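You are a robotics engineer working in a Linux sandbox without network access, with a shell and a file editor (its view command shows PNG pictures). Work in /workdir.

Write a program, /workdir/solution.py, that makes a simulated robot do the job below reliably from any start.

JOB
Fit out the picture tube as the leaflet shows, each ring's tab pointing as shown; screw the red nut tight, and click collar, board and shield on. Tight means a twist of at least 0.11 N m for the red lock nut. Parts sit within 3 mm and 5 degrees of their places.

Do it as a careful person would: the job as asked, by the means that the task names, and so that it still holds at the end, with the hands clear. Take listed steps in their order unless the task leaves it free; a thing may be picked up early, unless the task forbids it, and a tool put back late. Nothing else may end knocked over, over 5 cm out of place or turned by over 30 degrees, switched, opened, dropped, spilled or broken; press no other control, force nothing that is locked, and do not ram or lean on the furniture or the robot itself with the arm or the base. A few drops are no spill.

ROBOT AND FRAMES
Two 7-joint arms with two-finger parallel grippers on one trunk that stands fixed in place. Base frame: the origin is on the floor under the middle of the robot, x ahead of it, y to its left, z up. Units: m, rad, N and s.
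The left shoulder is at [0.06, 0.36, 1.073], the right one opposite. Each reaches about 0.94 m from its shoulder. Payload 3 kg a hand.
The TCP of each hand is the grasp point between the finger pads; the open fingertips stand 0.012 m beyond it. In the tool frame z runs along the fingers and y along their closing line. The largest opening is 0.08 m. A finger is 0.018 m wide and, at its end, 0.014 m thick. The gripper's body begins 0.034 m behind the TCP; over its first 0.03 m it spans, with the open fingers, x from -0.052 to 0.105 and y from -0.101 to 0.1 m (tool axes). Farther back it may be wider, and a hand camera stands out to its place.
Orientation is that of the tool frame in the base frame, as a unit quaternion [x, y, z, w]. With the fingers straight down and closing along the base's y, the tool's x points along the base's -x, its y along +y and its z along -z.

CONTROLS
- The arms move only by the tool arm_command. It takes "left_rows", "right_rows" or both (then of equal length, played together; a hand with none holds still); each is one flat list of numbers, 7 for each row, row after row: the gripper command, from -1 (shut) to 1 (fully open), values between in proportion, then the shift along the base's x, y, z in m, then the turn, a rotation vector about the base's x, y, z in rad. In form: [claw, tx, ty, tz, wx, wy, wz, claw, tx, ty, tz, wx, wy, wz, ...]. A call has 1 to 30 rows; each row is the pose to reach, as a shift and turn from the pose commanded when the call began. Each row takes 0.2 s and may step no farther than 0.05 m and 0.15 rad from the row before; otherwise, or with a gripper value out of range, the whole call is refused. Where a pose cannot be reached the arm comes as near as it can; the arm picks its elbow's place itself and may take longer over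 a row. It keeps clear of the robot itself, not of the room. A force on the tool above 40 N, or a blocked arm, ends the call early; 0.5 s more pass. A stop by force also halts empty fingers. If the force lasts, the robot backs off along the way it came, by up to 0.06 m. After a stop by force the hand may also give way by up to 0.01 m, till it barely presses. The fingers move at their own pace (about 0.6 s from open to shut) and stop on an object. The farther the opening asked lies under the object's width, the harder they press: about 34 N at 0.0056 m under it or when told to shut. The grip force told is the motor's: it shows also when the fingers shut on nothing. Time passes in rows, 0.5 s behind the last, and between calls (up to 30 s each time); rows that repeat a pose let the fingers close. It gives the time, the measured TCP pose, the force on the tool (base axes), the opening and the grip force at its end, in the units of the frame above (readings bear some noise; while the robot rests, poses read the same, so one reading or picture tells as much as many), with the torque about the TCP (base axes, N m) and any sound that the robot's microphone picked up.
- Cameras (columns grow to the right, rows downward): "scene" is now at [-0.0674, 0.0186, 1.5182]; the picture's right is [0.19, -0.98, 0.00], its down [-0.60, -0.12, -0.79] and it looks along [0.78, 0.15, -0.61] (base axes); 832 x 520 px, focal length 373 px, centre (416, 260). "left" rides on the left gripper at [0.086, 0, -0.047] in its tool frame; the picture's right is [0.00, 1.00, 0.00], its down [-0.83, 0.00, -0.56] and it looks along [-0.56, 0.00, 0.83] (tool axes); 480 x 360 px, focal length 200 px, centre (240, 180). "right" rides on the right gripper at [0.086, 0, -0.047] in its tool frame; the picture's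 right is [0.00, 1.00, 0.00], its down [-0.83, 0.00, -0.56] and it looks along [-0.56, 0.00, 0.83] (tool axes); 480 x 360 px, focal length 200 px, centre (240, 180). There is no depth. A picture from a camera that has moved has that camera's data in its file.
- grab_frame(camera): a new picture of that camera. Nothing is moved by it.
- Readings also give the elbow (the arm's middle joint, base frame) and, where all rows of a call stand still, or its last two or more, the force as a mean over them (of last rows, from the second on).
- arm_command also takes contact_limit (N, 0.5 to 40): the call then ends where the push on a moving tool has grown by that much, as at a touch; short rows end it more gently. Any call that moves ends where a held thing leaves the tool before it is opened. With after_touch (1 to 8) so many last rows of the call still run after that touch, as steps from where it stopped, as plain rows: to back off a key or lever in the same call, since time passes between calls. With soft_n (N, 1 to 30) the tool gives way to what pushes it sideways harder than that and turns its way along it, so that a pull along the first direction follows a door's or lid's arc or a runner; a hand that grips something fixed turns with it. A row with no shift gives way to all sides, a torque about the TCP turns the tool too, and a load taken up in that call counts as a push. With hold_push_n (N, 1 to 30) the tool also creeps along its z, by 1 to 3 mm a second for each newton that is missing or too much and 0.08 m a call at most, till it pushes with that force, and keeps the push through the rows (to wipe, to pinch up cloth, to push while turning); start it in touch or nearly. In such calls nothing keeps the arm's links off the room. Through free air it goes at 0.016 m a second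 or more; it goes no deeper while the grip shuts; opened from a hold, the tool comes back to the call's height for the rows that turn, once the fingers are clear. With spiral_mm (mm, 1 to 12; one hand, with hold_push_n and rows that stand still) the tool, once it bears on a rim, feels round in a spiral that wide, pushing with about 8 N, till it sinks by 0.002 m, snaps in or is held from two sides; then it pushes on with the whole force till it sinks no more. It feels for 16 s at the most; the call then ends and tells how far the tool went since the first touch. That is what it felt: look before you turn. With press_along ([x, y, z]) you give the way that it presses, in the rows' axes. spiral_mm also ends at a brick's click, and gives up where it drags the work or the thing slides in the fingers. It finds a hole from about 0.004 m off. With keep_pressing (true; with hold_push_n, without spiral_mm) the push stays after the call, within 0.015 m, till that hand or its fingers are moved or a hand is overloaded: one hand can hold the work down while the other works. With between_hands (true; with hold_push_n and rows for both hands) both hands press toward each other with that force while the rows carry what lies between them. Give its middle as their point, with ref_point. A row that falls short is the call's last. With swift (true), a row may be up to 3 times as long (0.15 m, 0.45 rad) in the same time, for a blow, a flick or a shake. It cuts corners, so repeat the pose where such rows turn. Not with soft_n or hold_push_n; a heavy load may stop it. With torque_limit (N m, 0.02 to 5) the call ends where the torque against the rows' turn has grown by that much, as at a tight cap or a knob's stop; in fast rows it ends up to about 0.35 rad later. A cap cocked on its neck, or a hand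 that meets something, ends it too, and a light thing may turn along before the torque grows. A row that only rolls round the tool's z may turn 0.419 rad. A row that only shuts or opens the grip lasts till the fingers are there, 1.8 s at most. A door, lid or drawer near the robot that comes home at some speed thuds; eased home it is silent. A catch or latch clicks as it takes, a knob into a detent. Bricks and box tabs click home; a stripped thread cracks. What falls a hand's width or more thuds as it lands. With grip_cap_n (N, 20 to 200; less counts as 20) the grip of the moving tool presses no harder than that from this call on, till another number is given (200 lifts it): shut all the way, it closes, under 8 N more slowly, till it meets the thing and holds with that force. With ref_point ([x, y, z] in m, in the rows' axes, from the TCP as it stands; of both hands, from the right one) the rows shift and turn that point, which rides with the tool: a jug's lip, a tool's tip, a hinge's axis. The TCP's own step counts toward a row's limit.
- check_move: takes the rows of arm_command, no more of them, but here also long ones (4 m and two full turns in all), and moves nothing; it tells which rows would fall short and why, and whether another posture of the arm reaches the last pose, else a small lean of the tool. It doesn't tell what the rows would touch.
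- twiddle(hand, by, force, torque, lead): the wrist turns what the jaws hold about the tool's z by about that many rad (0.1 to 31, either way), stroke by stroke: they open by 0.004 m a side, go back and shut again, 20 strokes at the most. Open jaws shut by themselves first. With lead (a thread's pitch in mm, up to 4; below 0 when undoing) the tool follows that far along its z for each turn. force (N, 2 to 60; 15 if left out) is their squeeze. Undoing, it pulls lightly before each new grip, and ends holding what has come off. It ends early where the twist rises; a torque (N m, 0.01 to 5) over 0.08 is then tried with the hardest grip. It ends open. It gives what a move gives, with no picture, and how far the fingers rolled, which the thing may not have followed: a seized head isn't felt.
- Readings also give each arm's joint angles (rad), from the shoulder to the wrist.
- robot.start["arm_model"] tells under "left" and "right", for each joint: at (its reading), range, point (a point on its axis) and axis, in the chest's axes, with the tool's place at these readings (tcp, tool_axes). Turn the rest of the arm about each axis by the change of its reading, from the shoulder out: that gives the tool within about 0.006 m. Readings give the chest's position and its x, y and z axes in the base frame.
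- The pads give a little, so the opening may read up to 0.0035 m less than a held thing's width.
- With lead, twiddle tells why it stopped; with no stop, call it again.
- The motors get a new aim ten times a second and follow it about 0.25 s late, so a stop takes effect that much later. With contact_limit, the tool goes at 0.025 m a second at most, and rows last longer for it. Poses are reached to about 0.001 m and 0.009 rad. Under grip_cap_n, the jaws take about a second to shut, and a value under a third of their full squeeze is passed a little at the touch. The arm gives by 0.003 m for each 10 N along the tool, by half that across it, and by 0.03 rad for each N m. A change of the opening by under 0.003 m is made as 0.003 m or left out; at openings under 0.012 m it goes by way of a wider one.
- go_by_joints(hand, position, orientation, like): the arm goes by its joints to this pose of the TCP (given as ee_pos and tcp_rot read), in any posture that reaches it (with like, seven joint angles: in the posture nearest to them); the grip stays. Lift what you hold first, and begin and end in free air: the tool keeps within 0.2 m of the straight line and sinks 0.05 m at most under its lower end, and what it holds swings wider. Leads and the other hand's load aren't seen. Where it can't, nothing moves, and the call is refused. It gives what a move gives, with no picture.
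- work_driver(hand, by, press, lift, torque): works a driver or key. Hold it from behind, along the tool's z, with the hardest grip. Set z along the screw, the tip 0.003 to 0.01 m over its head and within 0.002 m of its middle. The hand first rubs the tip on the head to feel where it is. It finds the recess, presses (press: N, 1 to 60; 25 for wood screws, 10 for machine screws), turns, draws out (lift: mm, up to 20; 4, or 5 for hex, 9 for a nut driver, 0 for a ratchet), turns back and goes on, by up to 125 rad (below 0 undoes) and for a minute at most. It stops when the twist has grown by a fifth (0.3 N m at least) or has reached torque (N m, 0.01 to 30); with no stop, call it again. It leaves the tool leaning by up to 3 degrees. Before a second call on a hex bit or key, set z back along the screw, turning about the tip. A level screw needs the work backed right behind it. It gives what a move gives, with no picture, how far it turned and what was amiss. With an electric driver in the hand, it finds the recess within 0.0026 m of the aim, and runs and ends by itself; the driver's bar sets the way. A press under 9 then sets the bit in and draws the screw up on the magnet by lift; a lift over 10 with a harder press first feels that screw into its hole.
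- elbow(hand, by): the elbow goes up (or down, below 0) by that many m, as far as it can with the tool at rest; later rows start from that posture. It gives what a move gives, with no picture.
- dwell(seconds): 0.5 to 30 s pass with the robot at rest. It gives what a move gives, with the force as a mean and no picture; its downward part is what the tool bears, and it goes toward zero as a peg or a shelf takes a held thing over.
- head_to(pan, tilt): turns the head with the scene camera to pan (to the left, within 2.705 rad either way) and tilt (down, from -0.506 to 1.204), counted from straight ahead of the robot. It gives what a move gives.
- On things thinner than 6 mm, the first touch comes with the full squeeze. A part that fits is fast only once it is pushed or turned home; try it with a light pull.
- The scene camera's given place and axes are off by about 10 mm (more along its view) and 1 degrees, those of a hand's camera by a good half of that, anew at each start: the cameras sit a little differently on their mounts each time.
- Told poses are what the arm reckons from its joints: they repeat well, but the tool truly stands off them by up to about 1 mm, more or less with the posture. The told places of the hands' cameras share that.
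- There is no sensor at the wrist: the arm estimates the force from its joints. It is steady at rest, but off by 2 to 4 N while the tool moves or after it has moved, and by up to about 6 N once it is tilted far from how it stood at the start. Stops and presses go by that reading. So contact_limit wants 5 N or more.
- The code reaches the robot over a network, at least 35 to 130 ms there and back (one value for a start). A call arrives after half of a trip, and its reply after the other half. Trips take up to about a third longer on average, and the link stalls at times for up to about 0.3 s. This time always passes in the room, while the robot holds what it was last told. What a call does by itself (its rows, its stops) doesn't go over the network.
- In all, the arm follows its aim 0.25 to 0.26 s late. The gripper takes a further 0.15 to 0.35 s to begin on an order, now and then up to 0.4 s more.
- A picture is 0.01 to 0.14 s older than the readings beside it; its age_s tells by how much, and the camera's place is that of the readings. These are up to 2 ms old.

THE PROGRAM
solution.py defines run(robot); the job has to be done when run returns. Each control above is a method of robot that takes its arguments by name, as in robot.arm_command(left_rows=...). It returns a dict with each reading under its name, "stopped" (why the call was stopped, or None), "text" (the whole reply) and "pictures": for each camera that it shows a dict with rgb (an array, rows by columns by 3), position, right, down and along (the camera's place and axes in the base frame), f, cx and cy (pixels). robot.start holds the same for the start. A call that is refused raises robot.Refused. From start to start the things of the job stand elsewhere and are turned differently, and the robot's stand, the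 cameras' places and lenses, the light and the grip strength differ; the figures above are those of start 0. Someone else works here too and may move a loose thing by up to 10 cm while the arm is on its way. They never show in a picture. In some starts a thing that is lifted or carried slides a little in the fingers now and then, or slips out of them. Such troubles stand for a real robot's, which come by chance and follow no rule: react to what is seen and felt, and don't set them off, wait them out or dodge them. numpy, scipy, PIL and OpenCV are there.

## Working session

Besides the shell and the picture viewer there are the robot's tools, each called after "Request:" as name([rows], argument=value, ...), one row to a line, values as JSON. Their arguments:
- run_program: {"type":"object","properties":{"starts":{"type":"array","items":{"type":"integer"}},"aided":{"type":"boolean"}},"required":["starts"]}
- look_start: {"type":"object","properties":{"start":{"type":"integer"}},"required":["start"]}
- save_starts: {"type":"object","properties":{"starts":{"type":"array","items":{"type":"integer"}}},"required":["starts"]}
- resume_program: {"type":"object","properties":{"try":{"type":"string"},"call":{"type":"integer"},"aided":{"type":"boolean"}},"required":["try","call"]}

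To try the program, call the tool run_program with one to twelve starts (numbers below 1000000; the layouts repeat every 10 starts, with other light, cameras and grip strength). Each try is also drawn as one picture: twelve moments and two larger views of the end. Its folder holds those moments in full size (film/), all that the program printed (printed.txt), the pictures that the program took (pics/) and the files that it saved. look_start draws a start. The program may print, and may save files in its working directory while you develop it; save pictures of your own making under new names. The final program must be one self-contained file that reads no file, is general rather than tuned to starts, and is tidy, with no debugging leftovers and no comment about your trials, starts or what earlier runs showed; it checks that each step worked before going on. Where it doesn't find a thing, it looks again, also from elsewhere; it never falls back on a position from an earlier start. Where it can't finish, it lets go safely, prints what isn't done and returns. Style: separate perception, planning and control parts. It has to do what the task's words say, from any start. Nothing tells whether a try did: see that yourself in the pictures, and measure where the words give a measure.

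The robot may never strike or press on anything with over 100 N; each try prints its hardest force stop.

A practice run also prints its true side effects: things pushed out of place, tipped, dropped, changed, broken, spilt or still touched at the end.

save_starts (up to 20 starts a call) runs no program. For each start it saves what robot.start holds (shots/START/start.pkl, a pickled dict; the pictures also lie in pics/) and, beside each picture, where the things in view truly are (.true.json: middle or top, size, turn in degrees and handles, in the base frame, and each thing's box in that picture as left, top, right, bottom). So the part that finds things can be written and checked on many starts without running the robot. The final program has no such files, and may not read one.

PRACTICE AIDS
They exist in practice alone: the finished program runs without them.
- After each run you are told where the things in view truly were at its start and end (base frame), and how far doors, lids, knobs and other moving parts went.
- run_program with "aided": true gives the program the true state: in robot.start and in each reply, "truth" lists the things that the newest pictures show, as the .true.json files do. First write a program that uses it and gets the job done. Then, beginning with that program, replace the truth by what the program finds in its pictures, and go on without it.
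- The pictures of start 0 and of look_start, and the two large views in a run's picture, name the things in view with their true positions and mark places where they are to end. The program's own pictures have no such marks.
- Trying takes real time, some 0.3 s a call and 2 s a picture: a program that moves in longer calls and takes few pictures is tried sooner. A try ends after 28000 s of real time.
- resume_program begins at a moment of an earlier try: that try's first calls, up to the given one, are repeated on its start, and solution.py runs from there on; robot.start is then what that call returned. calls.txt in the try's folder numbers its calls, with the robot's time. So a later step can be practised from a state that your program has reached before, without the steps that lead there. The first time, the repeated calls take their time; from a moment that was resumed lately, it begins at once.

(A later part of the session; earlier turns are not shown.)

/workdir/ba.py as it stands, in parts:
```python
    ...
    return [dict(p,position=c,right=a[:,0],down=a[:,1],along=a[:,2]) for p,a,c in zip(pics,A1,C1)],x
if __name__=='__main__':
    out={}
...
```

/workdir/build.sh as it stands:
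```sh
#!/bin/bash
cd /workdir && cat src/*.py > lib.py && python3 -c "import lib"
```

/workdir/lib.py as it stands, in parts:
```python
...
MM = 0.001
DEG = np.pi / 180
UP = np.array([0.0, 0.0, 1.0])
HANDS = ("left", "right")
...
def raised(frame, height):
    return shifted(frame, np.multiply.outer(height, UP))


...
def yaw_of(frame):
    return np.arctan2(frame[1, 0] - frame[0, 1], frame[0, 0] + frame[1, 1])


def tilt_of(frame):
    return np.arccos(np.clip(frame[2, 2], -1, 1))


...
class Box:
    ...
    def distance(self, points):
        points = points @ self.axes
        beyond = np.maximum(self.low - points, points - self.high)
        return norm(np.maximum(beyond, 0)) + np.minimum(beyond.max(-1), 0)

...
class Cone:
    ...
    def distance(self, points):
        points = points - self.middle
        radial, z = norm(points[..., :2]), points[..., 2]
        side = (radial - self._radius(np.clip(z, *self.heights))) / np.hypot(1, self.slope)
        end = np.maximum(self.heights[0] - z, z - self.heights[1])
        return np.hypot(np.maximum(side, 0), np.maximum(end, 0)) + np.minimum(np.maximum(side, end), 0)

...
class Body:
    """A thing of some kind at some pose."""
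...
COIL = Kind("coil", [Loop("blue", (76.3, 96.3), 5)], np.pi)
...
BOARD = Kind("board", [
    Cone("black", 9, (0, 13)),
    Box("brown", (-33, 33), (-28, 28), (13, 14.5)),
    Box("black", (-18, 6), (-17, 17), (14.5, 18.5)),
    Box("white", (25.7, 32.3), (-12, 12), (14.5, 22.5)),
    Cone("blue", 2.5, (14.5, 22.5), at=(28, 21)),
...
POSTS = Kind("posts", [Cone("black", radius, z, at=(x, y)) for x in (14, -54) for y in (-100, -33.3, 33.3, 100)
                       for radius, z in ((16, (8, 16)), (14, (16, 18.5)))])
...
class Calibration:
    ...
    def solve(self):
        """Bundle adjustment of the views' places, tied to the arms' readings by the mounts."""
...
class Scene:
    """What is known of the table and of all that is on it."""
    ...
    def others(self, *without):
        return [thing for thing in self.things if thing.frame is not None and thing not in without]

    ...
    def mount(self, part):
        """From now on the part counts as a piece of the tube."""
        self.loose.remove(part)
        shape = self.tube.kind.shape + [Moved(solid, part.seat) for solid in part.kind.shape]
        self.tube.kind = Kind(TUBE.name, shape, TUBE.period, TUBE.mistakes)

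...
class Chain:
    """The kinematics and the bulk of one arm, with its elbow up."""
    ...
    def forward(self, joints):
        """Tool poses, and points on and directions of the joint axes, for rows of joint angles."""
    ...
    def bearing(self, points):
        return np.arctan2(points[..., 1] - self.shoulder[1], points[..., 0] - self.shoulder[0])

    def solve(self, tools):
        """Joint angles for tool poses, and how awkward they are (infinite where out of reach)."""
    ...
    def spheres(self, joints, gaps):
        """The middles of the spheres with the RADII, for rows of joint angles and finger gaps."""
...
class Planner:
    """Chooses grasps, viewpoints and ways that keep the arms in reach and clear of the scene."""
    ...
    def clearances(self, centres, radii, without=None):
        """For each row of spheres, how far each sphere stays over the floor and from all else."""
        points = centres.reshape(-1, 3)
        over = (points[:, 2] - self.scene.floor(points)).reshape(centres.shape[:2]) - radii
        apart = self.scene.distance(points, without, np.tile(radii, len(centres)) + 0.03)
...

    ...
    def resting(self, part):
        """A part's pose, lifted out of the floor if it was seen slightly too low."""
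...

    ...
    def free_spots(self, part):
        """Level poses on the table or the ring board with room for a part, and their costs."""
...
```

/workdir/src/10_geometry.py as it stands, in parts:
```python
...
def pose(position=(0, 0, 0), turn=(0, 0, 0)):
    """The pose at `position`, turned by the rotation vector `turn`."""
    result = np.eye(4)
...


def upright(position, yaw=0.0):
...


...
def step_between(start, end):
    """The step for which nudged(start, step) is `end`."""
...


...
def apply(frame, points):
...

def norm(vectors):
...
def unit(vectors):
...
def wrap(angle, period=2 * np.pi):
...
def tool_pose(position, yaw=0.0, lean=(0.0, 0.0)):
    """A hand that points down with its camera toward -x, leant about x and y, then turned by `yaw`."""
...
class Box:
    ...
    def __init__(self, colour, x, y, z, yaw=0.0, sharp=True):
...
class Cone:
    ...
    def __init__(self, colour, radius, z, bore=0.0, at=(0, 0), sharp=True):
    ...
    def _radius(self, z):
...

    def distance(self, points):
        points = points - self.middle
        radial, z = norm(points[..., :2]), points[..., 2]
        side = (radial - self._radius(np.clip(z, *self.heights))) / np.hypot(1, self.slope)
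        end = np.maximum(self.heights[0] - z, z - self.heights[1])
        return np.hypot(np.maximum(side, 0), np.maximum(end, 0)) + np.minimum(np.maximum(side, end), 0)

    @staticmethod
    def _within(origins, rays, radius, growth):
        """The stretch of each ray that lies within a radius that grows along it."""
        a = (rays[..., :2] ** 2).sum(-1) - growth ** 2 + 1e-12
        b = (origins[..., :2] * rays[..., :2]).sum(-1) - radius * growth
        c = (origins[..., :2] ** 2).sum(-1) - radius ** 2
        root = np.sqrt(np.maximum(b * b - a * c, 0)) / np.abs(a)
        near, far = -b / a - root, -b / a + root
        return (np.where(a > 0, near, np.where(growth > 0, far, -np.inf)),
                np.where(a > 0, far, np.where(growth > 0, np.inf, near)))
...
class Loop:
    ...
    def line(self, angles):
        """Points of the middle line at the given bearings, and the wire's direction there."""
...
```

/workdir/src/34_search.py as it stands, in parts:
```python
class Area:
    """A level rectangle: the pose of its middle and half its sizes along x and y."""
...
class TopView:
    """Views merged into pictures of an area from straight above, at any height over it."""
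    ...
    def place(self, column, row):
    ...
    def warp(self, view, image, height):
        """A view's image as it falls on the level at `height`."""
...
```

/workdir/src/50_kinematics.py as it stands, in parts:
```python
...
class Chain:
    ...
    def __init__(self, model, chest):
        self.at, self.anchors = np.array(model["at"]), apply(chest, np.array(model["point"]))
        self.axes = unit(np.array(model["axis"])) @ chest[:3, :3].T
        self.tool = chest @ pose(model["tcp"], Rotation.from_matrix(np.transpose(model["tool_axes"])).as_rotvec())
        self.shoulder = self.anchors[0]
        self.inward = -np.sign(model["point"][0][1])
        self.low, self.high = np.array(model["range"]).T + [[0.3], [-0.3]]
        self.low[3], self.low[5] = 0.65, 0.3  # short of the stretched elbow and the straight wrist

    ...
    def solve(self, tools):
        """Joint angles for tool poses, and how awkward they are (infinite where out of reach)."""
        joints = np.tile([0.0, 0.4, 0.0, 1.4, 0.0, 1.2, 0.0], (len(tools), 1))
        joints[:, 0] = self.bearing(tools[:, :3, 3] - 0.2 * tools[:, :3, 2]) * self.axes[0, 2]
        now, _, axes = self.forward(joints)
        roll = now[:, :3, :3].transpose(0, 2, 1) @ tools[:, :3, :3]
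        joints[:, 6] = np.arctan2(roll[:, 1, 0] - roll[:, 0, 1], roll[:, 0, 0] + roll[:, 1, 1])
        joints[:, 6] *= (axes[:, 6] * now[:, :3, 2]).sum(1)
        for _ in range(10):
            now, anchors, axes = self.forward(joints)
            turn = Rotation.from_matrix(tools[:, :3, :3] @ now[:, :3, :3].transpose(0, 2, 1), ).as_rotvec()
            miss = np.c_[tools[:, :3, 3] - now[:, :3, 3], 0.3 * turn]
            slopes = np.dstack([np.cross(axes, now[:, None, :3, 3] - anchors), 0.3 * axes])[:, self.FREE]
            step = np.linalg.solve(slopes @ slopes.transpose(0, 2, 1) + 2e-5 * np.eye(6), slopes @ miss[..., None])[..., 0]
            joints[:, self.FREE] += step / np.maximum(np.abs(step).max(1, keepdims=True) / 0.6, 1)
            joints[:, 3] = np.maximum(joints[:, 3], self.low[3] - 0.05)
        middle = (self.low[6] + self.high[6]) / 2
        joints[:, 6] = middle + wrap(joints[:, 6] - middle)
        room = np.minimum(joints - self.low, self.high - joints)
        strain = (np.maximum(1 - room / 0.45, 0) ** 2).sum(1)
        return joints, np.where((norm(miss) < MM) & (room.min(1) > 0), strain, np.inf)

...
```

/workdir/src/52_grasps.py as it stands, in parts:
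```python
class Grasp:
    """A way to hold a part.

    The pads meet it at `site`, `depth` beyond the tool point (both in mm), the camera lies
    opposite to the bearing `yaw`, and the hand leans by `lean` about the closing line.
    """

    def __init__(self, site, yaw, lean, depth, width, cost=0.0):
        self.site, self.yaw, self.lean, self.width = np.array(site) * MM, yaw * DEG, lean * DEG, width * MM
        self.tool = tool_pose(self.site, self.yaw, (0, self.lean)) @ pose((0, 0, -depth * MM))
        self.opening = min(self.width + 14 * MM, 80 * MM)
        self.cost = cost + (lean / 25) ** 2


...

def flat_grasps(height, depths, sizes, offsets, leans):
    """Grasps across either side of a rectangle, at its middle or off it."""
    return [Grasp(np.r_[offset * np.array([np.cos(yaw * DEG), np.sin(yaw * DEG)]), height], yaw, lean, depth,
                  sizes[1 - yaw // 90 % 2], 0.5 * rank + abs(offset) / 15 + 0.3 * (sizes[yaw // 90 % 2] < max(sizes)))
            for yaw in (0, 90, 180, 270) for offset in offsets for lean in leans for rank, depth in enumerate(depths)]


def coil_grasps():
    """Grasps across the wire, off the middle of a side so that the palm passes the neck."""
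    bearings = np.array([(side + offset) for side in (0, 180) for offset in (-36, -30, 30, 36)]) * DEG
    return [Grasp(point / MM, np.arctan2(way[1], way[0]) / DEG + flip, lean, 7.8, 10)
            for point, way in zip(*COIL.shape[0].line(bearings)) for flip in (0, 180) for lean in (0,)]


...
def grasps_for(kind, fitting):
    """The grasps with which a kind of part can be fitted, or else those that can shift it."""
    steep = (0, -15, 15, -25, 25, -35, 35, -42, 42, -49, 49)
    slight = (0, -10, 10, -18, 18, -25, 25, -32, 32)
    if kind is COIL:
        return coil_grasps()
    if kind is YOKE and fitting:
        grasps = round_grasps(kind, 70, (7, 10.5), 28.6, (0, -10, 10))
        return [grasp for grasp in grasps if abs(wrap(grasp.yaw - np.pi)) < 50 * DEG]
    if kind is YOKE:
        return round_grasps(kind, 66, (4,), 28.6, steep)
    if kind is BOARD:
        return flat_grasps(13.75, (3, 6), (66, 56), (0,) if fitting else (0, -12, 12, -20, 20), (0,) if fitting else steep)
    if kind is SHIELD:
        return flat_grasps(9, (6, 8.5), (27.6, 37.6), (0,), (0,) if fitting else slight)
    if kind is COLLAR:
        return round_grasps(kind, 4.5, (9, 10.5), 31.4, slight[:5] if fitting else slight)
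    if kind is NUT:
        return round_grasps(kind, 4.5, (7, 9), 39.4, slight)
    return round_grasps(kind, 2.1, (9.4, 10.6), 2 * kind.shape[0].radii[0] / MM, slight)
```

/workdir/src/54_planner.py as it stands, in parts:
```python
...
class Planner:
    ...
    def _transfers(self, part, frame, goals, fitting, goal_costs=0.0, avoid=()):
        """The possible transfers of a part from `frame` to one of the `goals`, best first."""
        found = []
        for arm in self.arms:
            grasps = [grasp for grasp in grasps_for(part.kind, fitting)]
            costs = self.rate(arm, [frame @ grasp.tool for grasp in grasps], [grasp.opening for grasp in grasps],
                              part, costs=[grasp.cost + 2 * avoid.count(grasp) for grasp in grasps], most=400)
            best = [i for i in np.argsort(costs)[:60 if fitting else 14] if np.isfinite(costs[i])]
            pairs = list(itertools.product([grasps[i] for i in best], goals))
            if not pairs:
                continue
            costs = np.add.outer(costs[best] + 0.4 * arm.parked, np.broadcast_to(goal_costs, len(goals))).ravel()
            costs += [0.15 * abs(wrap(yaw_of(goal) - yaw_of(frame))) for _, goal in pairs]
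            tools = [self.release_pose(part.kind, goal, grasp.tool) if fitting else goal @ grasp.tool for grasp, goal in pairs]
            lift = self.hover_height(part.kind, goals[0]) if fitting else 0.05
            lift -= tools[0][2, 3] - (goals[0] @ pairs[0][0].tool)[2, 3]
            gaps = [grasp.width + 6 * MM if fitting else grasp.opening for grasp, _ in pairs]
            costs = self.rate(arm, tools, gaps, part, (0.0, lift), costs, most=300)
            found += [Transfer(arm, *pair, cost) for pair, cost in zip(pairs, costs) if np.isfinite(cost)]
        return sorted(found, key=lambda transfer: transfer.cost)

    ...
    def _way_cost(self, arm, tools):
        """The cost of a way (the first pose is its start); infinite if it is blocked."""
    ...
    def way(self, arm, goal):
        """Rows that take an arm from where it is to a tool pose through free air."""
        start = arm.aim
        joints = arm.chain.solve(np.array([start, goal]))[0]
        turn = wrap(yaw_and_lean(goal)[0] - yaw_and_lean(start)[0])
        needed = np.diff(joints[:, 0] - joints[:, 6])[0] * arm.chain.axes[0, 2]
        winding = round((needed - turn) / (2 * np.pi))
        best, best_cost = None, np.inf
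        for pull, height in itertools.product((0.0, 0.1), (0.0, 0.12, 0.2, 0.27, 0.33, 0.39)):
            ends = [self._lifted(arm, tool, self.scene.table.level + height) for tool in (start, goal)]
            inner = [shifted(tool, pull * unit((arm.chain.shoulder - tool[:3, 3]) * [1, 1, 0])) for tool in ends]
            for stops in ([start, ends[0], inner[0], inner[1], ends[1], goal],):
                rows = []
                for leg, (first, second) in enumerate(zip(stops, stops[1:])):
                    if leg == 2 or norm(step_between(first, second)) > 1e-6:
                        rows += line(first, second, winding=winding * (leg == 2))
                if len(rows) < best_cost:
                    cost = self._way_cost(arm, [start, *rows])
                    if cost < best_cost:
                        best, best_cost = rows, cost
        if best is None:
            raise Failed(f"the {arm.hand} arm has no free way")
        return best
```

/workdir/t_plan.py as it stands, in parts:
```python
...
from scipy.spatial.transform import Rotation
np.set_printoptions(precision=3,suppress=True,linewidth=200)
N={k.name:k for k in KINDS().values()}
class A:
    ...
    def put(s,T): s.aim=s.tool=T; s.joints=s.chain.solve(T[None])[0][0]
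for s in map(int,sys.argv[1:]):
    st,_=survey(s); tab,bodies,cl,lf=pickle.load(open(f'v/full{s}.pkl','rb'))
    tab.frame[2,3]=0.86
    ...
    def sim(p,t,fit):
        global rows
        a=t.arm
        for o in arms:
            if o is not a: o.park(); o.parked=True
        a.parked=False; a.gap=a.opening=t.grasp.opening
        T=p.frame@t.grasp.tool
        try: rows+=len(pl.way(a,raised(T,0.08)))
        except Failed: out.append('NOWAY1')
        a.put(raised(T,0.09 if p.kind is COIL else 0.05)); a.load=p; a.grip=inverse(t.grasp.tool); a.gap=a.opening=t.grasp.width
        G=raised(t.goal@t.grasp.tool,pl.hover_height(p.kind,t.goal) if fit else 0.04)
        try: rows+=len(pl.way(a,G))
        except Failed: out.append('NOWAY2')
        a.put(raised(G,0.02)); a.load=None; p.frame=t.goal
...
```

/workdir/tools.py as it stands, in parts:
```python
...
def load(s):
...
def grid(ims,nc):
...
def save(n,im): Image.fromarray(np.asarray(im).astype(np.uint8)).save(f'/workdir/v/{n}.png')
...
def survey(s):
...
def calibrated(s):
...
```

```bash
cd /workdir; python3 - <<'E'
import re
p='src/10_geometry.py'; s=open(p).read()
old=s[s.index("        side = (radial - self._radius(np.clip(z, *self.heights)))"):s.index("    @staticmethod\n    def _within")]
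new='''        foot = np.clip(z + (radial - self._radius(z)) * self.slope / (1 + self.slope ** 2), *self.heights)
        side = np.hypot(radial - self._radius(foot), z - foot)
        ends = [np.hypot(np.maximum(radial - r, 0), z - height) for r, height in zip(self.radii, self.heights)]
        inside = (radial < self._radius(z)) & (self.heights[0] < z) & (z < self.heights[1])
        return np.minimum(side, np.minimum(*ends)) * np.where(inside, -1, 1)

'''
s=s.replace(old,new); open(p,'w').write(s)

p='src/52_grasps.py'; s=open(p).read()
old=s[s.index("def flat_grasps"):s.index("def coil_grasps")]
new='''def flat_grasps(height, depths, sizes, offsets, leans, skews=(0,)):
    """Grasps across either side of a rectangle, at its middle or off it.

    A skewed grasp turns the part square as the fingers shut.
    """
    grasps = []
    for yaw, offset, skew in itertools.product((0, 90, 180, 270), offsets, skews):
        length, width = np.roll(sizes, yaw // 90)
        site = apply(upright(UP * height, yaw * DEG), np.array([offset, 0, 0]))
        cost = abs(offset) / 15 + abs(skew) / 10 + 0.3 * (length < width)
        if width / np.cos(skew * DEG) + 18 * np.tan(abs(skew) * DEG) < 73:
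            grasps += [Grasp(site, yaw, lean, depth, width, cost + 0.5 * rank, skew)
                       for lean in leans for rank, depth in enumerate(depths)]
    return grasps


'''
s=s.replace(old,new)
s=s.replace('''    def __init__(self, site, yaw, lean, depth, width, cost=0.0):
        self.site, self.yaw, self.lean, self.width = np.array(site) * MM, yaw * DEG, lean * DEG, width * MM
        self.tool = tool_pose(self.site, self.yaw, (0, self.lean)) @ pose((0, 0, -depth * MM))
        self.opening = min(self.width + 14 * MM, 80 * MM)
''','''    def __init__(self, site, yaw, lean, depth, width, cost=0.0, skew=0.0):
        self.site, self.yaw, self.lean, self.width = np.array(site) * MM, yaw * DEG, lean * DEG, width * MM
        self.tool, self.approach = (tool_pose(self.site, self.yaw + turn, (0, self.lean)) @ pose((0, 0, -depth * MM))
                                    for turn in (0, skew * DEG))
        self.opening = 80 * MM if skew else min(self.width + 14 * MM, 80 * MM)
''')
s=s.replace('''    opposite to the bearing `yaw`, and the hand leans by `lean` about the closing line.
''','''    opposite to the bearing `yaw`, and the hand leans by `lean` about the closing line.
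    In the part's frame, `approach` is the tool's pose before the fingers shut, `tool` that after.
''')
s=s.replace('''        return flat_grasps(13.75, (3, 6), (66, 56), (0,) if fitting else (0, -12, 12, -20, 20), (0,) if fitting else steep)
''','''        return flat_grasps(13.75, (3, 6), (66, 56), (0, -12, 12, -20, 20), steep, (0, -12, 12, -24, 24))
''').replace('''    if kind is BOARD:
''','''    if kind is BOARD and fitting:
        return flat_grasps(13.75, (3, 6), (66, 56), (0,), (0,))
    if kind is BOARD:
''')
s=s.replace("np.arctan2(way[1], way[0]) / DEG + flip, lean, 7.8, 10)\n            for point, way in zip(*COIL.shape[0].line(bearings)) for flip in (0, 180) for lean in (0,)]","np.arctan2(way[1], way[0]) / DEG + flip, 0, 7.8, 10)\n            for point, way in zip(*COIL.shape[0].line(bearings)) for flip in (0, 180)]")
open(p,'w').write(s)

p='src/54_planner.py'; s=open(p).read()
s=s.replace("grasps = [grasp for grasp in grasps_for(part.kind, fitting)]","grasps = grasps_for(part.kind, fitting)")
s=s.replace("[frame @ grasp.tool for grasp in grasps]","[frame @ grasp.approach for grasp in grasps]")
old=s[s.index("            for stops in ([start"):s.index("        if best is None:")]
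new='''            stops, rows = [start, ends[0], *inner, ends[1], goal], []
            for leg, (first, second) in enumerate(zip(stops, stops[1:])):
                if leg == 2 or norm(step_between(first, second)) > 1e-6:
                    rows += line(first, second, winding=winding * (leg == 2))
            cost = self._way_cost(arm, [start, *rows]) if len(rows) < best_cost else np.inf
            if cost < best_cost:
                best, best_cost = rows, cost
'''
s=s.replace(old,new); open(p,'w').write(s)
p='src/50_kinematics.py'; s=open(p).read()
s=s.replace("= 0.65, 0.3","= 0.62, 0.3").replace("transpose(0, 2, 1), ).as_rotvec","transpose(0, 2, 1)).as_rotvec"); open(p,'w').write(s)
E
sed -i 's/T=p.frame@t.grasp.tool/T=p.frame@t.grasp.approach/' t_plan.py
./build.sh; export OMP_NUM_THREADS=1; (python3 t_plan.py 10 11 12 13 14 > /tmp/a.txt 2>&1 & python3 t_plan.py 15 16 17 18 19 >/tmp/b.txt 2>&1; wait); cat /tmp/a.txt /tmp/b.txt
```

```text
10 7 283 coi:l0/0.5 yok:l0/1.9 pur:l18/1.3 spa:r18/1.7 gre:l18/1.6 spa:l18/1.2 yel:l18/1.4 spa:l18/1.1 [r0/1.3@0.64,-0.06] nut:l0/1.0 col:l-18/3.0 board NONE shield NONE
11 6 333 coil NONE yok:l0/1.8 pur:l18/1.4 spa:l18/1.1 gre:l18/1.1 spa:l18/1.3 yel:l18/1.3 spa:l18/1.1 nut:r32/3.7 col:l-10/2.5 boa:l0/0.3 [l-10/1.5@0.63,-0.03] shi:l0/1.1
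12 6 352 coi:l0/1.2 yok:l0/1.8 pur:l-18/1.4 spa:l32/2.5 gre:l18/1.2 spa:l-18/1.5 yel:l18/1.4 spa:l-18/1.1 [r0/0.9@0.61,-0.04] nut:l0/1.0 col:l-18/3.3 board NONE shi:l0/2.5
13 6 347 coi:l0/0.3 [l-49/6.9@0.74,0.24] yok:l0/1.8 pur:r-18/2.0 spa:r-10/1.9 gre:r18/1.1 spa:r-10/1.8 yel:r18/1.4 spa:r18/1.1 nut:r-10/1.0 col:r0/1.4 board NONE [r-10/2.9@0.65,0.21] shi:l0/1.6
14 6 351 coi:l0/0.6 yok:l0/2.1 pur:l18/1.4 spa:r18/1.9 gre:l18/2.0 spa:l18/1.1 yel:l-18/1.3 spa:l-18/1.2 nut NONE col:r-10/2.6 board NONE shi:l0/1.6
15 6 360 coil NONE yok:l0/1.8 pur:l18/1.1 spa:r18/1.6 gre:r-18/1.4 spa:r18/1.2 yel:r18/1.6 spa:r-18/1.1 nut:r-18/1.0 col:r-10/2.4 boa:l0/1.0 shi:l0/2.3 NOWAY1
16 7 380 coi:l0/0.6 yok:l0/2.0 pur:l18/1.3 spa:l18/1.1 gre:l18/1.1 spa:l-18/1.8 yel:l18/1.4 spa:l18/1.1 nut NONE col:r10/2.3 [l15/1.0@0.75,0.48] boa:l0/0.2 shi:l0/1.3
17 6 392 coi:r0/0.5 yok:r10/2.2 pur:r18/1.6 spa:r18/1.1 gre:r18/1.3 spa:r18/1.2 yel:r18/1.7 spa:r18/1.1 nut:r18/1.0 col:r10/2.5 [r15/3.8@0.78,-0.19] NOWAY1 boa:r0/0.4 [r25/3.2@0.70,-0.12] shi:r0/1.1
18 7 459 coi:l0/0.6 yok:l0/2.2 pur:l18/1.3 spa:r-18/2.5 gre:r18/1.6 spa:r18/1.3 yel:l-18/1.8 spa:l18/1.1 nut:r-25/2.7 col:r-10/1.8 [l35/7.0@0.79,0.50] boa:l0/0.4 [l18/1.6@0.62,0.33] shi:l0/1.2
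19 6 373 coi:l0/0.4 [l-49/4.8@0.78,0.37] yok:l0/2.0 pur:l18/1.4 spa:l18/1.1 gre:l18/1.1 spa:l25/2.1 yel:l18/1.4 spa:l-10/1.8 nut:r25/3.1 col:l-18/3.2 boa:l0/0.5 shi:l0/1.2
```

```bash
cd /workdir; cat > t_why.py <<'E'
from tools import *
import lib,time,sys
from lib import *
np.set_printoptions(precision=3,suppress=True,linewidth=200)
exec(open('t_plan.py').read().split("for s in map")[0].split("np.set_printoptions")[1].split("\n",1)[1])
def setup(s,upto):
    st,_=survey(s); tab,bodies,cl,lf=pickle.load(open(f'v/full{s}.pkl','rb'))
    tab.frame[2,3]=0.86
    sc=Scene(tab); sc.clutter=cl; sc.fixtures=[lf]; B=list(bodies)
    for t in sc.things:
        i=[n for n,_ in B].index(t.kind.name); t.frame=B.pop(i)[1]
    sc.tube.frame[2,3]=0.86
    arms=[A(st,h) for h in HANDS]; pl=Planner(sc,arms)
    for p in sc.parts[:upto]: sc.mount(p)
    return sc,arms,pl
def why(pl,arm,tools,gaps,part,lifts=(0,0.05),labels=None,n=6):
    tools=np.array(tools); sc=pl.scene; res=[]
    ok=np.ones(len(tools),bool); worst=np.full(len(tools),9.); who=[None]*len(tools)
    for lift in lifts:
        j,st=arm.chain.solve(raised(tools,lift)); ok&=np.isfinite(st)
        c=arm.chain.spheres(j,gaps); over,apart=pl.clearances(c,Chain.RADII,part)
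        over=over-3*MM*(Chain.RADII>0)
        for i in range(len(tools)):
            for nm,a in(('over',over[i]),('apart',apart[i])):
                if a.min()<worst[i]:
                    k=a.argmin(); worst[i]=a.min(); P=c[i,k][None]
                    d={b.kind.name:b.distance(P)[0] for b in sc.others(part,sc.tray)+sc.fixtures+[Body(POSTS,sc.tray.frame)]}; d['clutter']=sc.clutter.distance(P)[0]
                    who[i]=(nm,lift,k,Chain.HAND[k,:4] if k<len(Chain.HAND) else 'arm',P[0],min(d,key=d.get),round(min(d.values()),3))
    print(arm.hand,'reach',ok.sum(),'of',len(ok))
    for i in sorted(np.flatnonzero(ok),key=lambda i:-worst[i])[:n]: print('   ',labels[i] if labels else i,round(worst[i]*1000,1),who[i])
if __name__=='__main__':
  for s,k,upto in eval(sys.argv[1]):
    sc,arms,pl=setup(s,upto); p=sc.parts[k]; print('==',s,p.kind.name,p.frame[:3,3],round(yaw_of(p.frame)/DEG),round(tilt_of(p.frame)/DEG))
    for a in arms:
        G=grasps_for(p.kind,False)
        why(pl,a,[pl.resting(p)@g.approach for g in G],np.array([g.opening for g in G]),p,labels=[(round(g.yaw/DEG),round(g.lean/DEG),(g.site*1000).round().tolist(),round(g.cost,1)) for g in G],n=4)
    pts,c=pl.free_spots(p); print('spots',np.isfinite(c).sum())
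E
OMP_NUM_THREADS=1 python3 t_why.py "[(10,10,1),(12,10,1),(13,10,1),(14,10,1),(14,8,8),(16,8,8),(10,11,11)]"
```

```text
== 10 board [0.962 0.205 0.86 ] -53 0
left reach 20 of 1760
    (0, -35, [-20.0, 0.0, 14.0], np.float64(6.2)) -16.1 ('apart', 0, np.int64(147), 'arm', array([0.685, 0.196, 1.068]), 'tube', np.float64(0.024))
    (0, -42, [-20.0, 0.0, 14.0], np.float64(5.9)) -28.5 ('over', 0, np.int64(4), array([ 0.087,  0.   , -0.049,  0.022]), array([0.874, 0.288, 0.856]), 'clutter', np.float64(0.027))
    (0, -42, [-20.0, 0.0, 14.0], np.float64(7.1)) -28.5 ('over', 0, np.int64(4), array([ 0.087,  0.   , -0.049,  0.022]), array([0.862, 0.271, 0.856]), 'clutter', np.float64(0.047))
    (0, -42, [-12.0, 0.0, 14.0], np.float64(6.5)) -28.5 ('over', 0, np.int64(4), array([ 0.087,  0.   , -0.049,  0.022]), array([0.866, 0.264, 0.856]), 'clutter', np.float64(0.049))
right reach 0 of 1760
spots 153
== 12 board [0.893 0.207 0.859] 105 0
left reach 390 of 1760
    (180, -25, [0.0, 0.0, 14.0], np.float64(2.7)) -4.3 ('apart', 0, np.int64(16), array([ 0.014, -0.096, -0.04 ,  0.006]), array([0.793, 0.191, 0.91 ]), 'tube', np.float64(0.002))
    (180, -25, [20.0, -0.0, 14.0], np.float64(4.0)) -4.4 ('apart', 0, np.int64(16), array([ 0.014, -0.096, -0.04 ,  0.006]), array([0.788, 0.21 , 0.91 ]), 'tube', np.float64(0.002))
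    (180, -25, [12.0, -0.0, 14.0], np.float64(3.5)) -4.4 ('apart', 0, np.int64(16), array([ 0.014, -0.096, -0.04 ,  0.006]), array([0.79 , 0.203, 0.91 ]), 'tube', np.float64(0.002))
    (180, -25, [0.0, 0.0, 14.0], np.float64(2.2)) -4.8 ('apart', 0, np.int64(16), array([ 0.014, -0.096, -0.04 ,  0.006]), array([0.794, 0.19 , 0.907]), 'tube', np.float64(0.001))
right reach 0 of 1760
spots 181
== 13 board [0.947 0.396 0.863] -3 20
left reach 122 of 1760
    (180, 35, [-20.0, 0.0, 14.0], np.float64(6.2)) -7.1 ('over', 0, np.int64(105), array([-0.009, -0.014,  0.012,  0.   ]), array([0.904, 0.445, 0.853]), 'clutter', np.float64(0.055))
    (0, -35, [-20.0, 0.0, 14.0], np.float64(6.2)) -7.1 ('over', 0, np.int64(138), array([0.009, 0.014, 0.012, 0.   ]), array([0.904, 0.445, 0.853]), 'clutter', np.float64(0.055))
    (0, -35, [-12.0, 0.0, 14.0], np.float64(5.7)) -7.6 ('over', 0, np.int64(138), array([0.009, 0.014, 0.012, 0.   ]), array([0.912, 0.445, 0.852]), 'clutter', np.float64(0.049))
    (180, 35, [-12.0, 0.0, 14.0], np.float64(5.7)) -7.6 ('over', 0, np.int64(105), array([-0.009, -0.014,  0.012,  0.   ]), array([0.912, 0.445, 0.852]), 'clutter', np.float64(0.049))
right reach 0 of 1760
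spots 246
== 14 board [0.929 0.19  0.861] 79 0
left reach 79 of 1760
    (270, -25, [0.0, 20.0, 14.0], np.float64(3.1)) -26.4 ('apart', 0, np.int64(146), 'arm', array([0.687, 0.146, 1.052]), 'tube', np.float64(0.016))
    (90, 25, [0.0, 20.0, 14.0], np.float64(3.1)) -26.4 ('apart', 0, np.int64(146), 'arm', array([0.687, 0.146, 1.052]), 'tube', np.float64(0.016))
    (90, 25, [0.0, 20.0, 14.0], np.float64(2.6)) -26.8 ('apart', 0, np.int64(147), 'arm', array([0.65 , 0.158, 1.07 ]), 'tube', np.float64(0.013))
    (270, -25, [0.0, 20.0, 14.0], np.float64(2.6)) -26.9 ('apart', 0, np.int64(147), 'arm', array([0.65 , 0.158, 1.07 ]), 'tube', np.float64(0.013))
right reach 0 of 1760
spots 181
== 14 nut [ 0.778 -0.225  0.874] 3 0
left reach 0 of 432
right reach 278 of 432
    (345, -25, [0.0, 0.0, 5.0], 1.5) -2.1 ('apart', 0.05, np.int64(9), array([-0.044, -0.011, -0.052,  0.009]), array([ 0.79 , -0.238,  1.003]), 'clutter', np.float64(0.007))
    (345, -25, [0.0, 0.0, 5.0], 1.0) -2.2 ('apart', 0.05, np.int64(9), array([-0.044, -0.011, -0.052,  0.009]), array([ 0.791, -0.239,  1.001]), 'clutter', np.float64(0.007))
    (330, -25, [0.0, 0.0, 5.0], 1.5) -4.3 ('apart', 0, np.int64(4), array([ 0.087,  0.   , -0.049,  0.022]), array([ 0.687, -0.177,  0.895]), 'posts', np.float64(0.018))
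    (300, -25, [0.0, 0.0, 5.0], 1.0) -5.6 ('apart', 0.05, np.int64(11), array([-0.044,  0.011, -0.052,  0.009]), array([ 0.796, -0.231,  1.001]), 'clutter', np.float64(0.003))
spots 429
== 16 nut [ 0.729 -0.235  0.876] 4 0
left reach 10 of 432
    (300, -32, [0.0, 0.0, 5.0], 2.1) -9.8 ('over', 0, np.int64(4), array([ 0.087,  0.   , -0.049,  0.022]), array([ 0.671, -0.149,  0.883]), 'posts', np.float64(0.012))
    (330, -32, [0.0, 0.0, 5.0], 2.1) -9.8 ('over', 0, np.int64(4), array([ 0.087,  0.   , -0.049,  0.022]), array([ 0.635, -0.19 ,  0.883]), 'posts', np.float64(0.016))
    (300, -32, [0.0, 0.0, 5.0], 1.6) -11.5 ('over', 0, np.int64(4), array([ 0.087,  0.   , -0.049,  0.022]), array([ 0.671, -0.15 ,  0.882]), 'posts', np.float64(0.011))
    (330, -32, [0.0, 0.0, 5.0], 1.6) -11.5 ('over', 0, np.int64(4), array([ 0.087,  0.   , -0.049,  0.022]), array([ 0.636, -0.19 ,  0.882]), 'posts', np.float64(0.015))
right reach 320 of 432
    (45, -32, [0.0, 0.0, 5.0], 2.1) -1.8 ('over', 0, np.int64(4), array([ 0.087,  0.   , -0.049,  0.022]), array([ 0.661, -0.314,  0.883]), 'collar', np.float64(0.061))
    (330, -25, [0.0, 0.0, 5.0], 1.5) -2.8 ('apart', 0.05, np.int64(11), array([-0.044,  0.011, -0.052,  0.009]), array([ 0.747, -0.231,  1.004]), 'clutter', np.float64(0.006))
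    (330, -25, [0.0, 0.0, 5.0], 1.0) -3.0 ('apart', 0.05, np.int64(11), array([-0.044,  0.011, -0.052,  0.009]), array([ 0.748, -0.232,  1.002]), 'clutter', np.float64(0.006))
    (45, -32, [0.0, 0.0, 5.0], 1.6) -3.5 ('over', 0, np.int64(4), array([ 0.087,  0.   , -0.049,  0.022]), array([ 0.662, -0.313,  0.881]), 'collar', np.float64(0.06))
spots 446
== 10 shield [ 0.721 -0.285  0.86 ] 66 5
left reach 0 of 72
right reach 52 of 72
    (0, 0, [0.0, 0.0, 9.0], np.float64(0.8)) 3.3 ('over', 0, np.int64(138), array([0.009, 0.014, 0.012, 0.   ]), array([ 0.681, -0.277,  0.863]), 'posts', np.float64(0.044))
    (0, 10, [0.0, 0.0, 9.0], np.float64(1.0)) 1.9 ('over', 0, np.int64(126), array([-0.009,  0.014,  0.012,  0.   ]), array([ 0.688, -0.262,  0.862]), 'posts', np.float64(0.028))
    (0, -10, [0.0, 0.0, 9.0], np.float64(1.0)) 1.8 ('over', 0, np.int64(138), array([0.009, 0.014, 0.012, 0.   ]), array([ 0.682, -0.277,  0.862]), 'posts', np.float64(0.044))
    (0, 0, [0.0, 0.0, 9.0], np.float64(0.3)) 0.8 ('over', 0, np.int64(138), array([0.009, 0.014, 0.012, 0.   ]), array([ 0.681, -0.277,  0.861]), 'posts', np.float64(0.045))
spots 367
```

```bash
cd /workdir; cat > t_far.py <<'E'
from t_why import *
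def solve7(ch,tools,j3,margin=0.12):
    joints=np.tile([0.0,0.4,0.0,1.4,0.0,1.2,0.0],(len(tools),1)); joints[:,2]=j3
    joints[:,0]=ch.bearing(tools[:,:3,3]-0.2*tools[:,:3,2])*ch.axes[0,2]
    now,_,axes=ch.forward(joints)
    roll=now[:,:3,:3].transpose(0,2,1)@tools[:,:3,:3]
    joints[:,6]=np.arctan2(roll[:,1,0]-roll[:,0,1],roll[:,0,0]+roll[:,1,1])*np.sign((axes[:,6]*now[:,:3,2]).sum(1))
    for _ in range(20):
        now,anchors,axes=ch.forward(joints)
        turn=Rotation.from_matrix(tools[:,:3,:3]@now[:,:3,:3].transpose(0,2,1)).as_rotvec()
        miss=np.c_[tools[:,:3,3]-now[:,:3,3],0.3*turn]
        sl=np.dstack([np.cross(axes,now[:,None,:3,3]-anchors),0.3*axes])[:,ch.FREE]
        step=np.linalg.solve(sl@sl.transpose(0,2,1)+2e-5*np.eye(6),sl@miss[...,None])[...,0]
        joints[:,ch.FREE]+=step/np.maximum(np.abs(step).max(1,keepdims=True)/0.5,1); joints[:,3]=np.maximum(joints[:,3],0.55)
    mid=(ch.low[6]+ch.high[6])/2; joints[:,6]=mid+wrap(joints[:,6]-mid)
    lo,hi=ch.low-0.3+margin,ch.high+0.3-margin; lo[3]=0.56; lo[5]=ch.low[5]-0.3
    return joints,(norm(miss)<MM)&((joints>lo)&(joints<hi)).all(1)
if __name__=='__main__':
  for s in (10,12,14,13):
    sc,arms,pl=setup(s,0); p=sc.parts[10]; a=arms[0]; ch=a.chain
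    if s==10: print(ch.low-0.3,ch.high+0.3)
    d=unit((p.frame[:3,3]-ch.shoulder)*[1,1,0]); n=sc.tube.frame[:3,3]-ch.shoulder
    print('==',s,'board r',norm((p.frame[:3,3]-ch.shoulder)[:2]),'az',ch.bearing(p.frame[:3,3])/DEG,'neck along',n@d,'right of line',n@np.cross(d,UP),sc.tube.frame[:3,3],yaw_of(sc.tube.frame)/DEG)
    for name in ('grasp','press'):
      if name=='grasp':
        G=[(yaw,off,skew,lean,side) for yaw in(0,90,180,270) for off in(-24,-16,0,16,24) for skew in ((-24,-12,0,12,24) if yaw%180==0 else(-12,0,12)) for lean in(-28,-20,20,28,35,42,49) for side in(-6,0,6)]
        T=np.array([p.frame@tool_pose(apply(upright(UP*0.01375,y*DEG),np.array([o*MM,0,0])),(y+k)*DEG,(sd*DEG,l*DEG))@pose((0,0,-6*MM)) for y,o,k,l,sd in G]); gap=0.08
      else:
        G=[(yaw,lean,side) for yaw in range(0,360,10) for lean in(-28,-20,-10,0,10,20,28,35,42,49) for side in(-24,-16,-8,0,8,16,24)]
        T=np.array([tool_pose(p.frame[:3,3]+UP*0.022,y*DEG,(sd*DEG,l*DEG))@pose((0,0,-12*MM)) for y,l,sd in G]); gap=0
      for j3 in (-0.8,-0.4,0,0.4,0.8,1.2):
        j,ok=solve7(ch,T,j3); idx=np.flatnonzero(ok)
        if not len(idx): print(name,j3,'none'); continue
        over,apart=pl.clearances(ch.spheres(j[idx],gap),Chain.RADII,p); c=np.where(over.min(1)>-0.002,apart.min(1),-1); b=c.argmax()
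        print(name,j3,len(idx),(c>0.003).sum(),G[idx[b]],round(c[b]*1000,1),apart[b].argmin(),j[idx[b]].round(2))
E
OMP_NUM_THREADS=1 python3 t_far.py
```

```text
[-2.862 -1.728 -2.862  0.32  -2.862  0.    -3.648] [2.862 1.728 2.862 3.037 2.862 3.124 2.077]
== 10 board r 0.9153554656420531 az -9.729971238109059 neck along 0.6589594940348636 right of line 0.08688705051204802 [0.695 0.163 0.86 ] -165.47671907192992
grasp -0.8 24 1 (180, 24, 12, 49, 0) 3.8 75 [ 0.43  1.37 -0.8   0.78  1.75  0.81  1.77]
grasp -0.4 24 2 (180, 16, 12, 49, 0) 5.5 64 [ 0.28  1.32 -0.4   0.7   1.34  0.68  1.83]
grasp 0 18 2 (180, 16, 12, 49, 0) 5.5 64 [0.12 1.28 0.   0.74 0.92 0.56 1.89]
grasp 0.4 14 0 (180, 24, 24, 35, -6) -14.6 146 [-0.05  1.27  0.4   0.81 -0.34  0.51 -3.45]
grasp 0.8 20 0 (180, 24, 24, 35, 0) -9.2 64 [-0.18  1.41  0.8   0.69 -0.67  0.66 -3.43]
grasp 1.2 22 0 (180, 24, 24, 35, 0) -9.2 64 [-0.25  1.55  1.2   0.64 -1.13  0.77 -3.35]
press -0.8 65 2 (110, 49, -24) 7.8 4 [ 0.37  1.43 -0.8   0.63  1.84  0.82  1.28]
press -0.4 77 2 (120, 49, -16) 9.8 4 [ 0.26  1.36 -0.4   0.62  1.36  0.69  1.52]
press 0 87 3 (120, 49, -16) 9.8 4 [0.13 1.32 0.   0.66 0.95 0.58 1.56]
press 0.4 88 2 (120, 49, -16) 9.8 4 [-0.03  1.33  0.4   0.71  0.47  0.48  1.68]
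press 0.8 89 2 (120, 49, -16) 9.8 4 [-0.19  1.43  0.8   0.73 -0.13  0.45  1.9 ]
press 1.2 87 1 (110, 49, -24) 7.8 4 [-0.28  1.59  1.2   0.7  -0.61  0.5   1.84]
== 12 board r 0.8473636845843937 az -10.417222365800916 neck along 0.6952133803242818 right of line 0.08118948105759535 [0.729 0.154 0.86 ] -176.01139394334675
grasp -0.8 497 3 (180, -24, 24, -20, -6) 6.9 146 [ 0.36  1.33 -0.8   0.65  1.16  1.26 -1.08]
grasp -0.4 495 3 (180, -24, 24, -20, -6) 8.2 16 [ 0.25  1.24 -0.4   0.68  0.76  1.16 -1.03]
grasp 0 492 3 (180, -16, 24, -20, -6) 8.8 16 [ 0.1   1.24  0.    0.64  0.36  1.11 -0.92]
grasp 0.4 470 3 (180, -16, 24, -20, -6) 8.8 16 [-0.05  1.26  0.4   0.65 -0.06  1.09 -0.81]
grasp 0.8 412 3 (180, -16, 24, -20, -6) 8.8 16 [-0.17  1.35  0.8   0.63 -0.49  1.13 -0.71]
grasp 1.2 377 3 (180, -16, 24, -20, -6) 8.8 16 [-0.23  1.48  1.2   0.59 -0.92  1.22 -0.64]
press -0.8 646 9 (310, -28, -8) 9.2 16 [ 0.41  1.28 -0.8   0.77  1.31  1.2  -1.17]
press -0.4 648 9 (310, -28, -8) 9.2 16 [ 0.28  1.18 -0.4   0.79  0.93  1.08 -1.12]
press 0 657 9 (310, -28, -8) 9.2 16 [ 0.1   1.14  0.    0.83  0.53  0.98 -1.03]
press 0.4 659 7 (310, -28, -8) 9.2 16 [-0.09  1.16  0.4   0.85  0.11  0.93 -0.89]
press 0.8 660 7 (310, -28, -8) 9.2 16 [-0.25  1.27  0.8   0.84 -0.35  0.95 -0.74]
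press 1.2 661 12 (320, -20, -8) 10.6 4 [-0.25  1.45  1.2   0.66 -0.94  1.17 -0.4 ]
== 14 board r 0.8858506668531946 az -11.033855562045673 neck along 0.6367061398965131 right of line 0.07288176798260447 [0.671 0.167 0.86 ] 14.603835825236246
grasp -0.8 119 0 (90, 24, -12, 49, 6) -14.9 138 [ 0.68  1.21 -0.8   1.17  1.86  0.6   1.87]
grasp -0.4 139 0 (90, 24, -12, 49, 6) -14.9 138 [ 0.47  1.08 -0.4   1.16  1.55  0.41  1.84]
grasp 0 171 0 (90, 24, -12, 49, 6) -14.9 138 [0.23 1.03 0.   1.18 1.19 0.23 1.9 ]
grasp 0.4 200 0 (270, -24, -12, -20, -6) -18.2 120 [-0.01  1.23  0.4   0.74 -0.22  0.89 -0.21]
grasp 0.8 211 0 (90, 24, -12, 35, 6) -16.0 141 [-0.32  1.24  0.8   1.11 -0.76  0.49 -3.12]
grasp 1.2 206 0 (90, 24, -12, 42, 6) -15.5 145 [-0.5   1.49  1.2   1.14 -1.4   0.53 -2.91]
press -0.8 287 5 (130, 49, 8) 11.1 4 [ 0.38  1.36 -0.8   0.73  1.75  1.08  1.75]
press -0.4 306 4 (130, 49, 8) 11.1 4 [ 0.25  1.27 -0.4   0.73  1.37  0.95  1.75]
press 0 311 4 (130, 49, 8) 11.1 4 [0.1  1.23 0.   0.75 0.98 0.83 1.79]
press 0.4 322 2 (130, 49, 8) 11.1 4 [-0.08  1.25  0.4   0.79  0.55  0.73  1.89]
press 0.8 320 0 (120, 49, 0) 2.2 4 [-0.23  1.36  0.8   0.78  0.02  0.71  1.91]
press 1.2 317 0 (150, 42, 16) 2.0 58 [-0.38  1.51  1.2   0.89 -0.78  0.65 -3.5 ]
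== 13 board r 0.8880526436183109 az 2.3285903539625257 neck along 0.6323829719772903 right of line 0.34258488112821955 [0.706 0.043 0.86 ] -175.0824783585707
grasp -0.8 92 3 (180, 24, 24, 28, -6) 28.8 3 [ 0.22  1.34 -0.8   0.67  0.95  1.02 -3.03]
grasp -0.4 103 3 (180, 24, 24, 28, -6) 28.8 3 [ 0.1   1.25 -0.4   0.7   0.53  0.92 -2.95]
grasp 0 119 3 (180, 24, 24, 35, -6) 28.4 3 [-0.05  1.09  0.    0.98  0.03  0.62 -2.77]
grasp 0.4 136 3 (180, 24, 24, 35, -6) 12.8 143 [-0.27  1.14  0.4   0.97 -0.48  0.66 -2.56]
grasp 0.8 159 1 (180, 24, 24, 28, -6) 3.1 143 [-0.35  1.34  0.8   0.68 -0.8   0.98 -2.59]
grasp 1.2 169 0 (180, 24, 24, 28, -6) -1.6 143 [-0.42  1.47  1.2   0.65 -1.23  1.09 -2.54]
press -0.8 265 184 (220, 20, 16) 42.5 26 [ 0.23  1.36 -0.8   0.63  0.92  0.89 -2.71]
press -0.4 282 200 (210, 28, 8) 43.8 9 [ 0.16  1.21 -0.4   0.82  0.33  0.67 -2.72]
press 0 287 207 (210, 28, 8) 43.8 9 [-0.03  1.17  0.    0.83 -0.17  0.65 -2.53]
press 0.4 294 192 (220, 28, 8) 42.3 20 [-0.18  1.25  0.4   0.71 -0.74  0.81 -2.16]
press 0.8 305 163 (220, 28, 8) 40.3 143 [-0.3   1.35  0.8   0.67 -1.16  0.92 -2.1 ]
press 1.2 304 151 (190, 28, -8) 39.0 62 [-0.36  1.48  1.2   0.64 -1.58  1.05 -2.61]
```

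```bash
cd /workdir; cat > t_top.py <<'E'
from t_why import *
ims=[]
for s in map(int,sys.argv[1:]):
    st,views,c=calibrated(s); sc,arms,pl=setup(s,0)
    area=Area(upright((0.8,0.05,0.86)),(0.26,0.56)); top=TopView(views,area,1.4*MM)
    tot=0;W=1e-9
    for v in views:
        w=v.steepness**6/np.float32(v.eye[2]-0.86)**4
        tot=tot+np.dstack([top.warp(v,np.float32(v.rgb[...,k])*w,0.005) for k in range(3)]); W=W+top.warp(v,w,0.005)
    im=np.clip(tot/W[...,None],0,255).astype(np.uint8)
    P=top.place(*np.meshgrid(*map(np.arange,top.size))).reshape(-1,3)
    for z,col in((0.012,(0,255,255)),(0.08,(255,0,255)),(0.16,(255,255,0))):
        d=sc.distance(P+UP*z).reshape(im.shape[:2])<0; im[d&~ndimage.binary_erosion(d)]=col
    ims.append(im.transpose(1,0,2)[::-1,::-1])
save('top',grid(ims,2))
E
OMP_NUM_THREADS=1 python3 t_top.py 10 12 13 14 16 19
```

```text
(no output)
```

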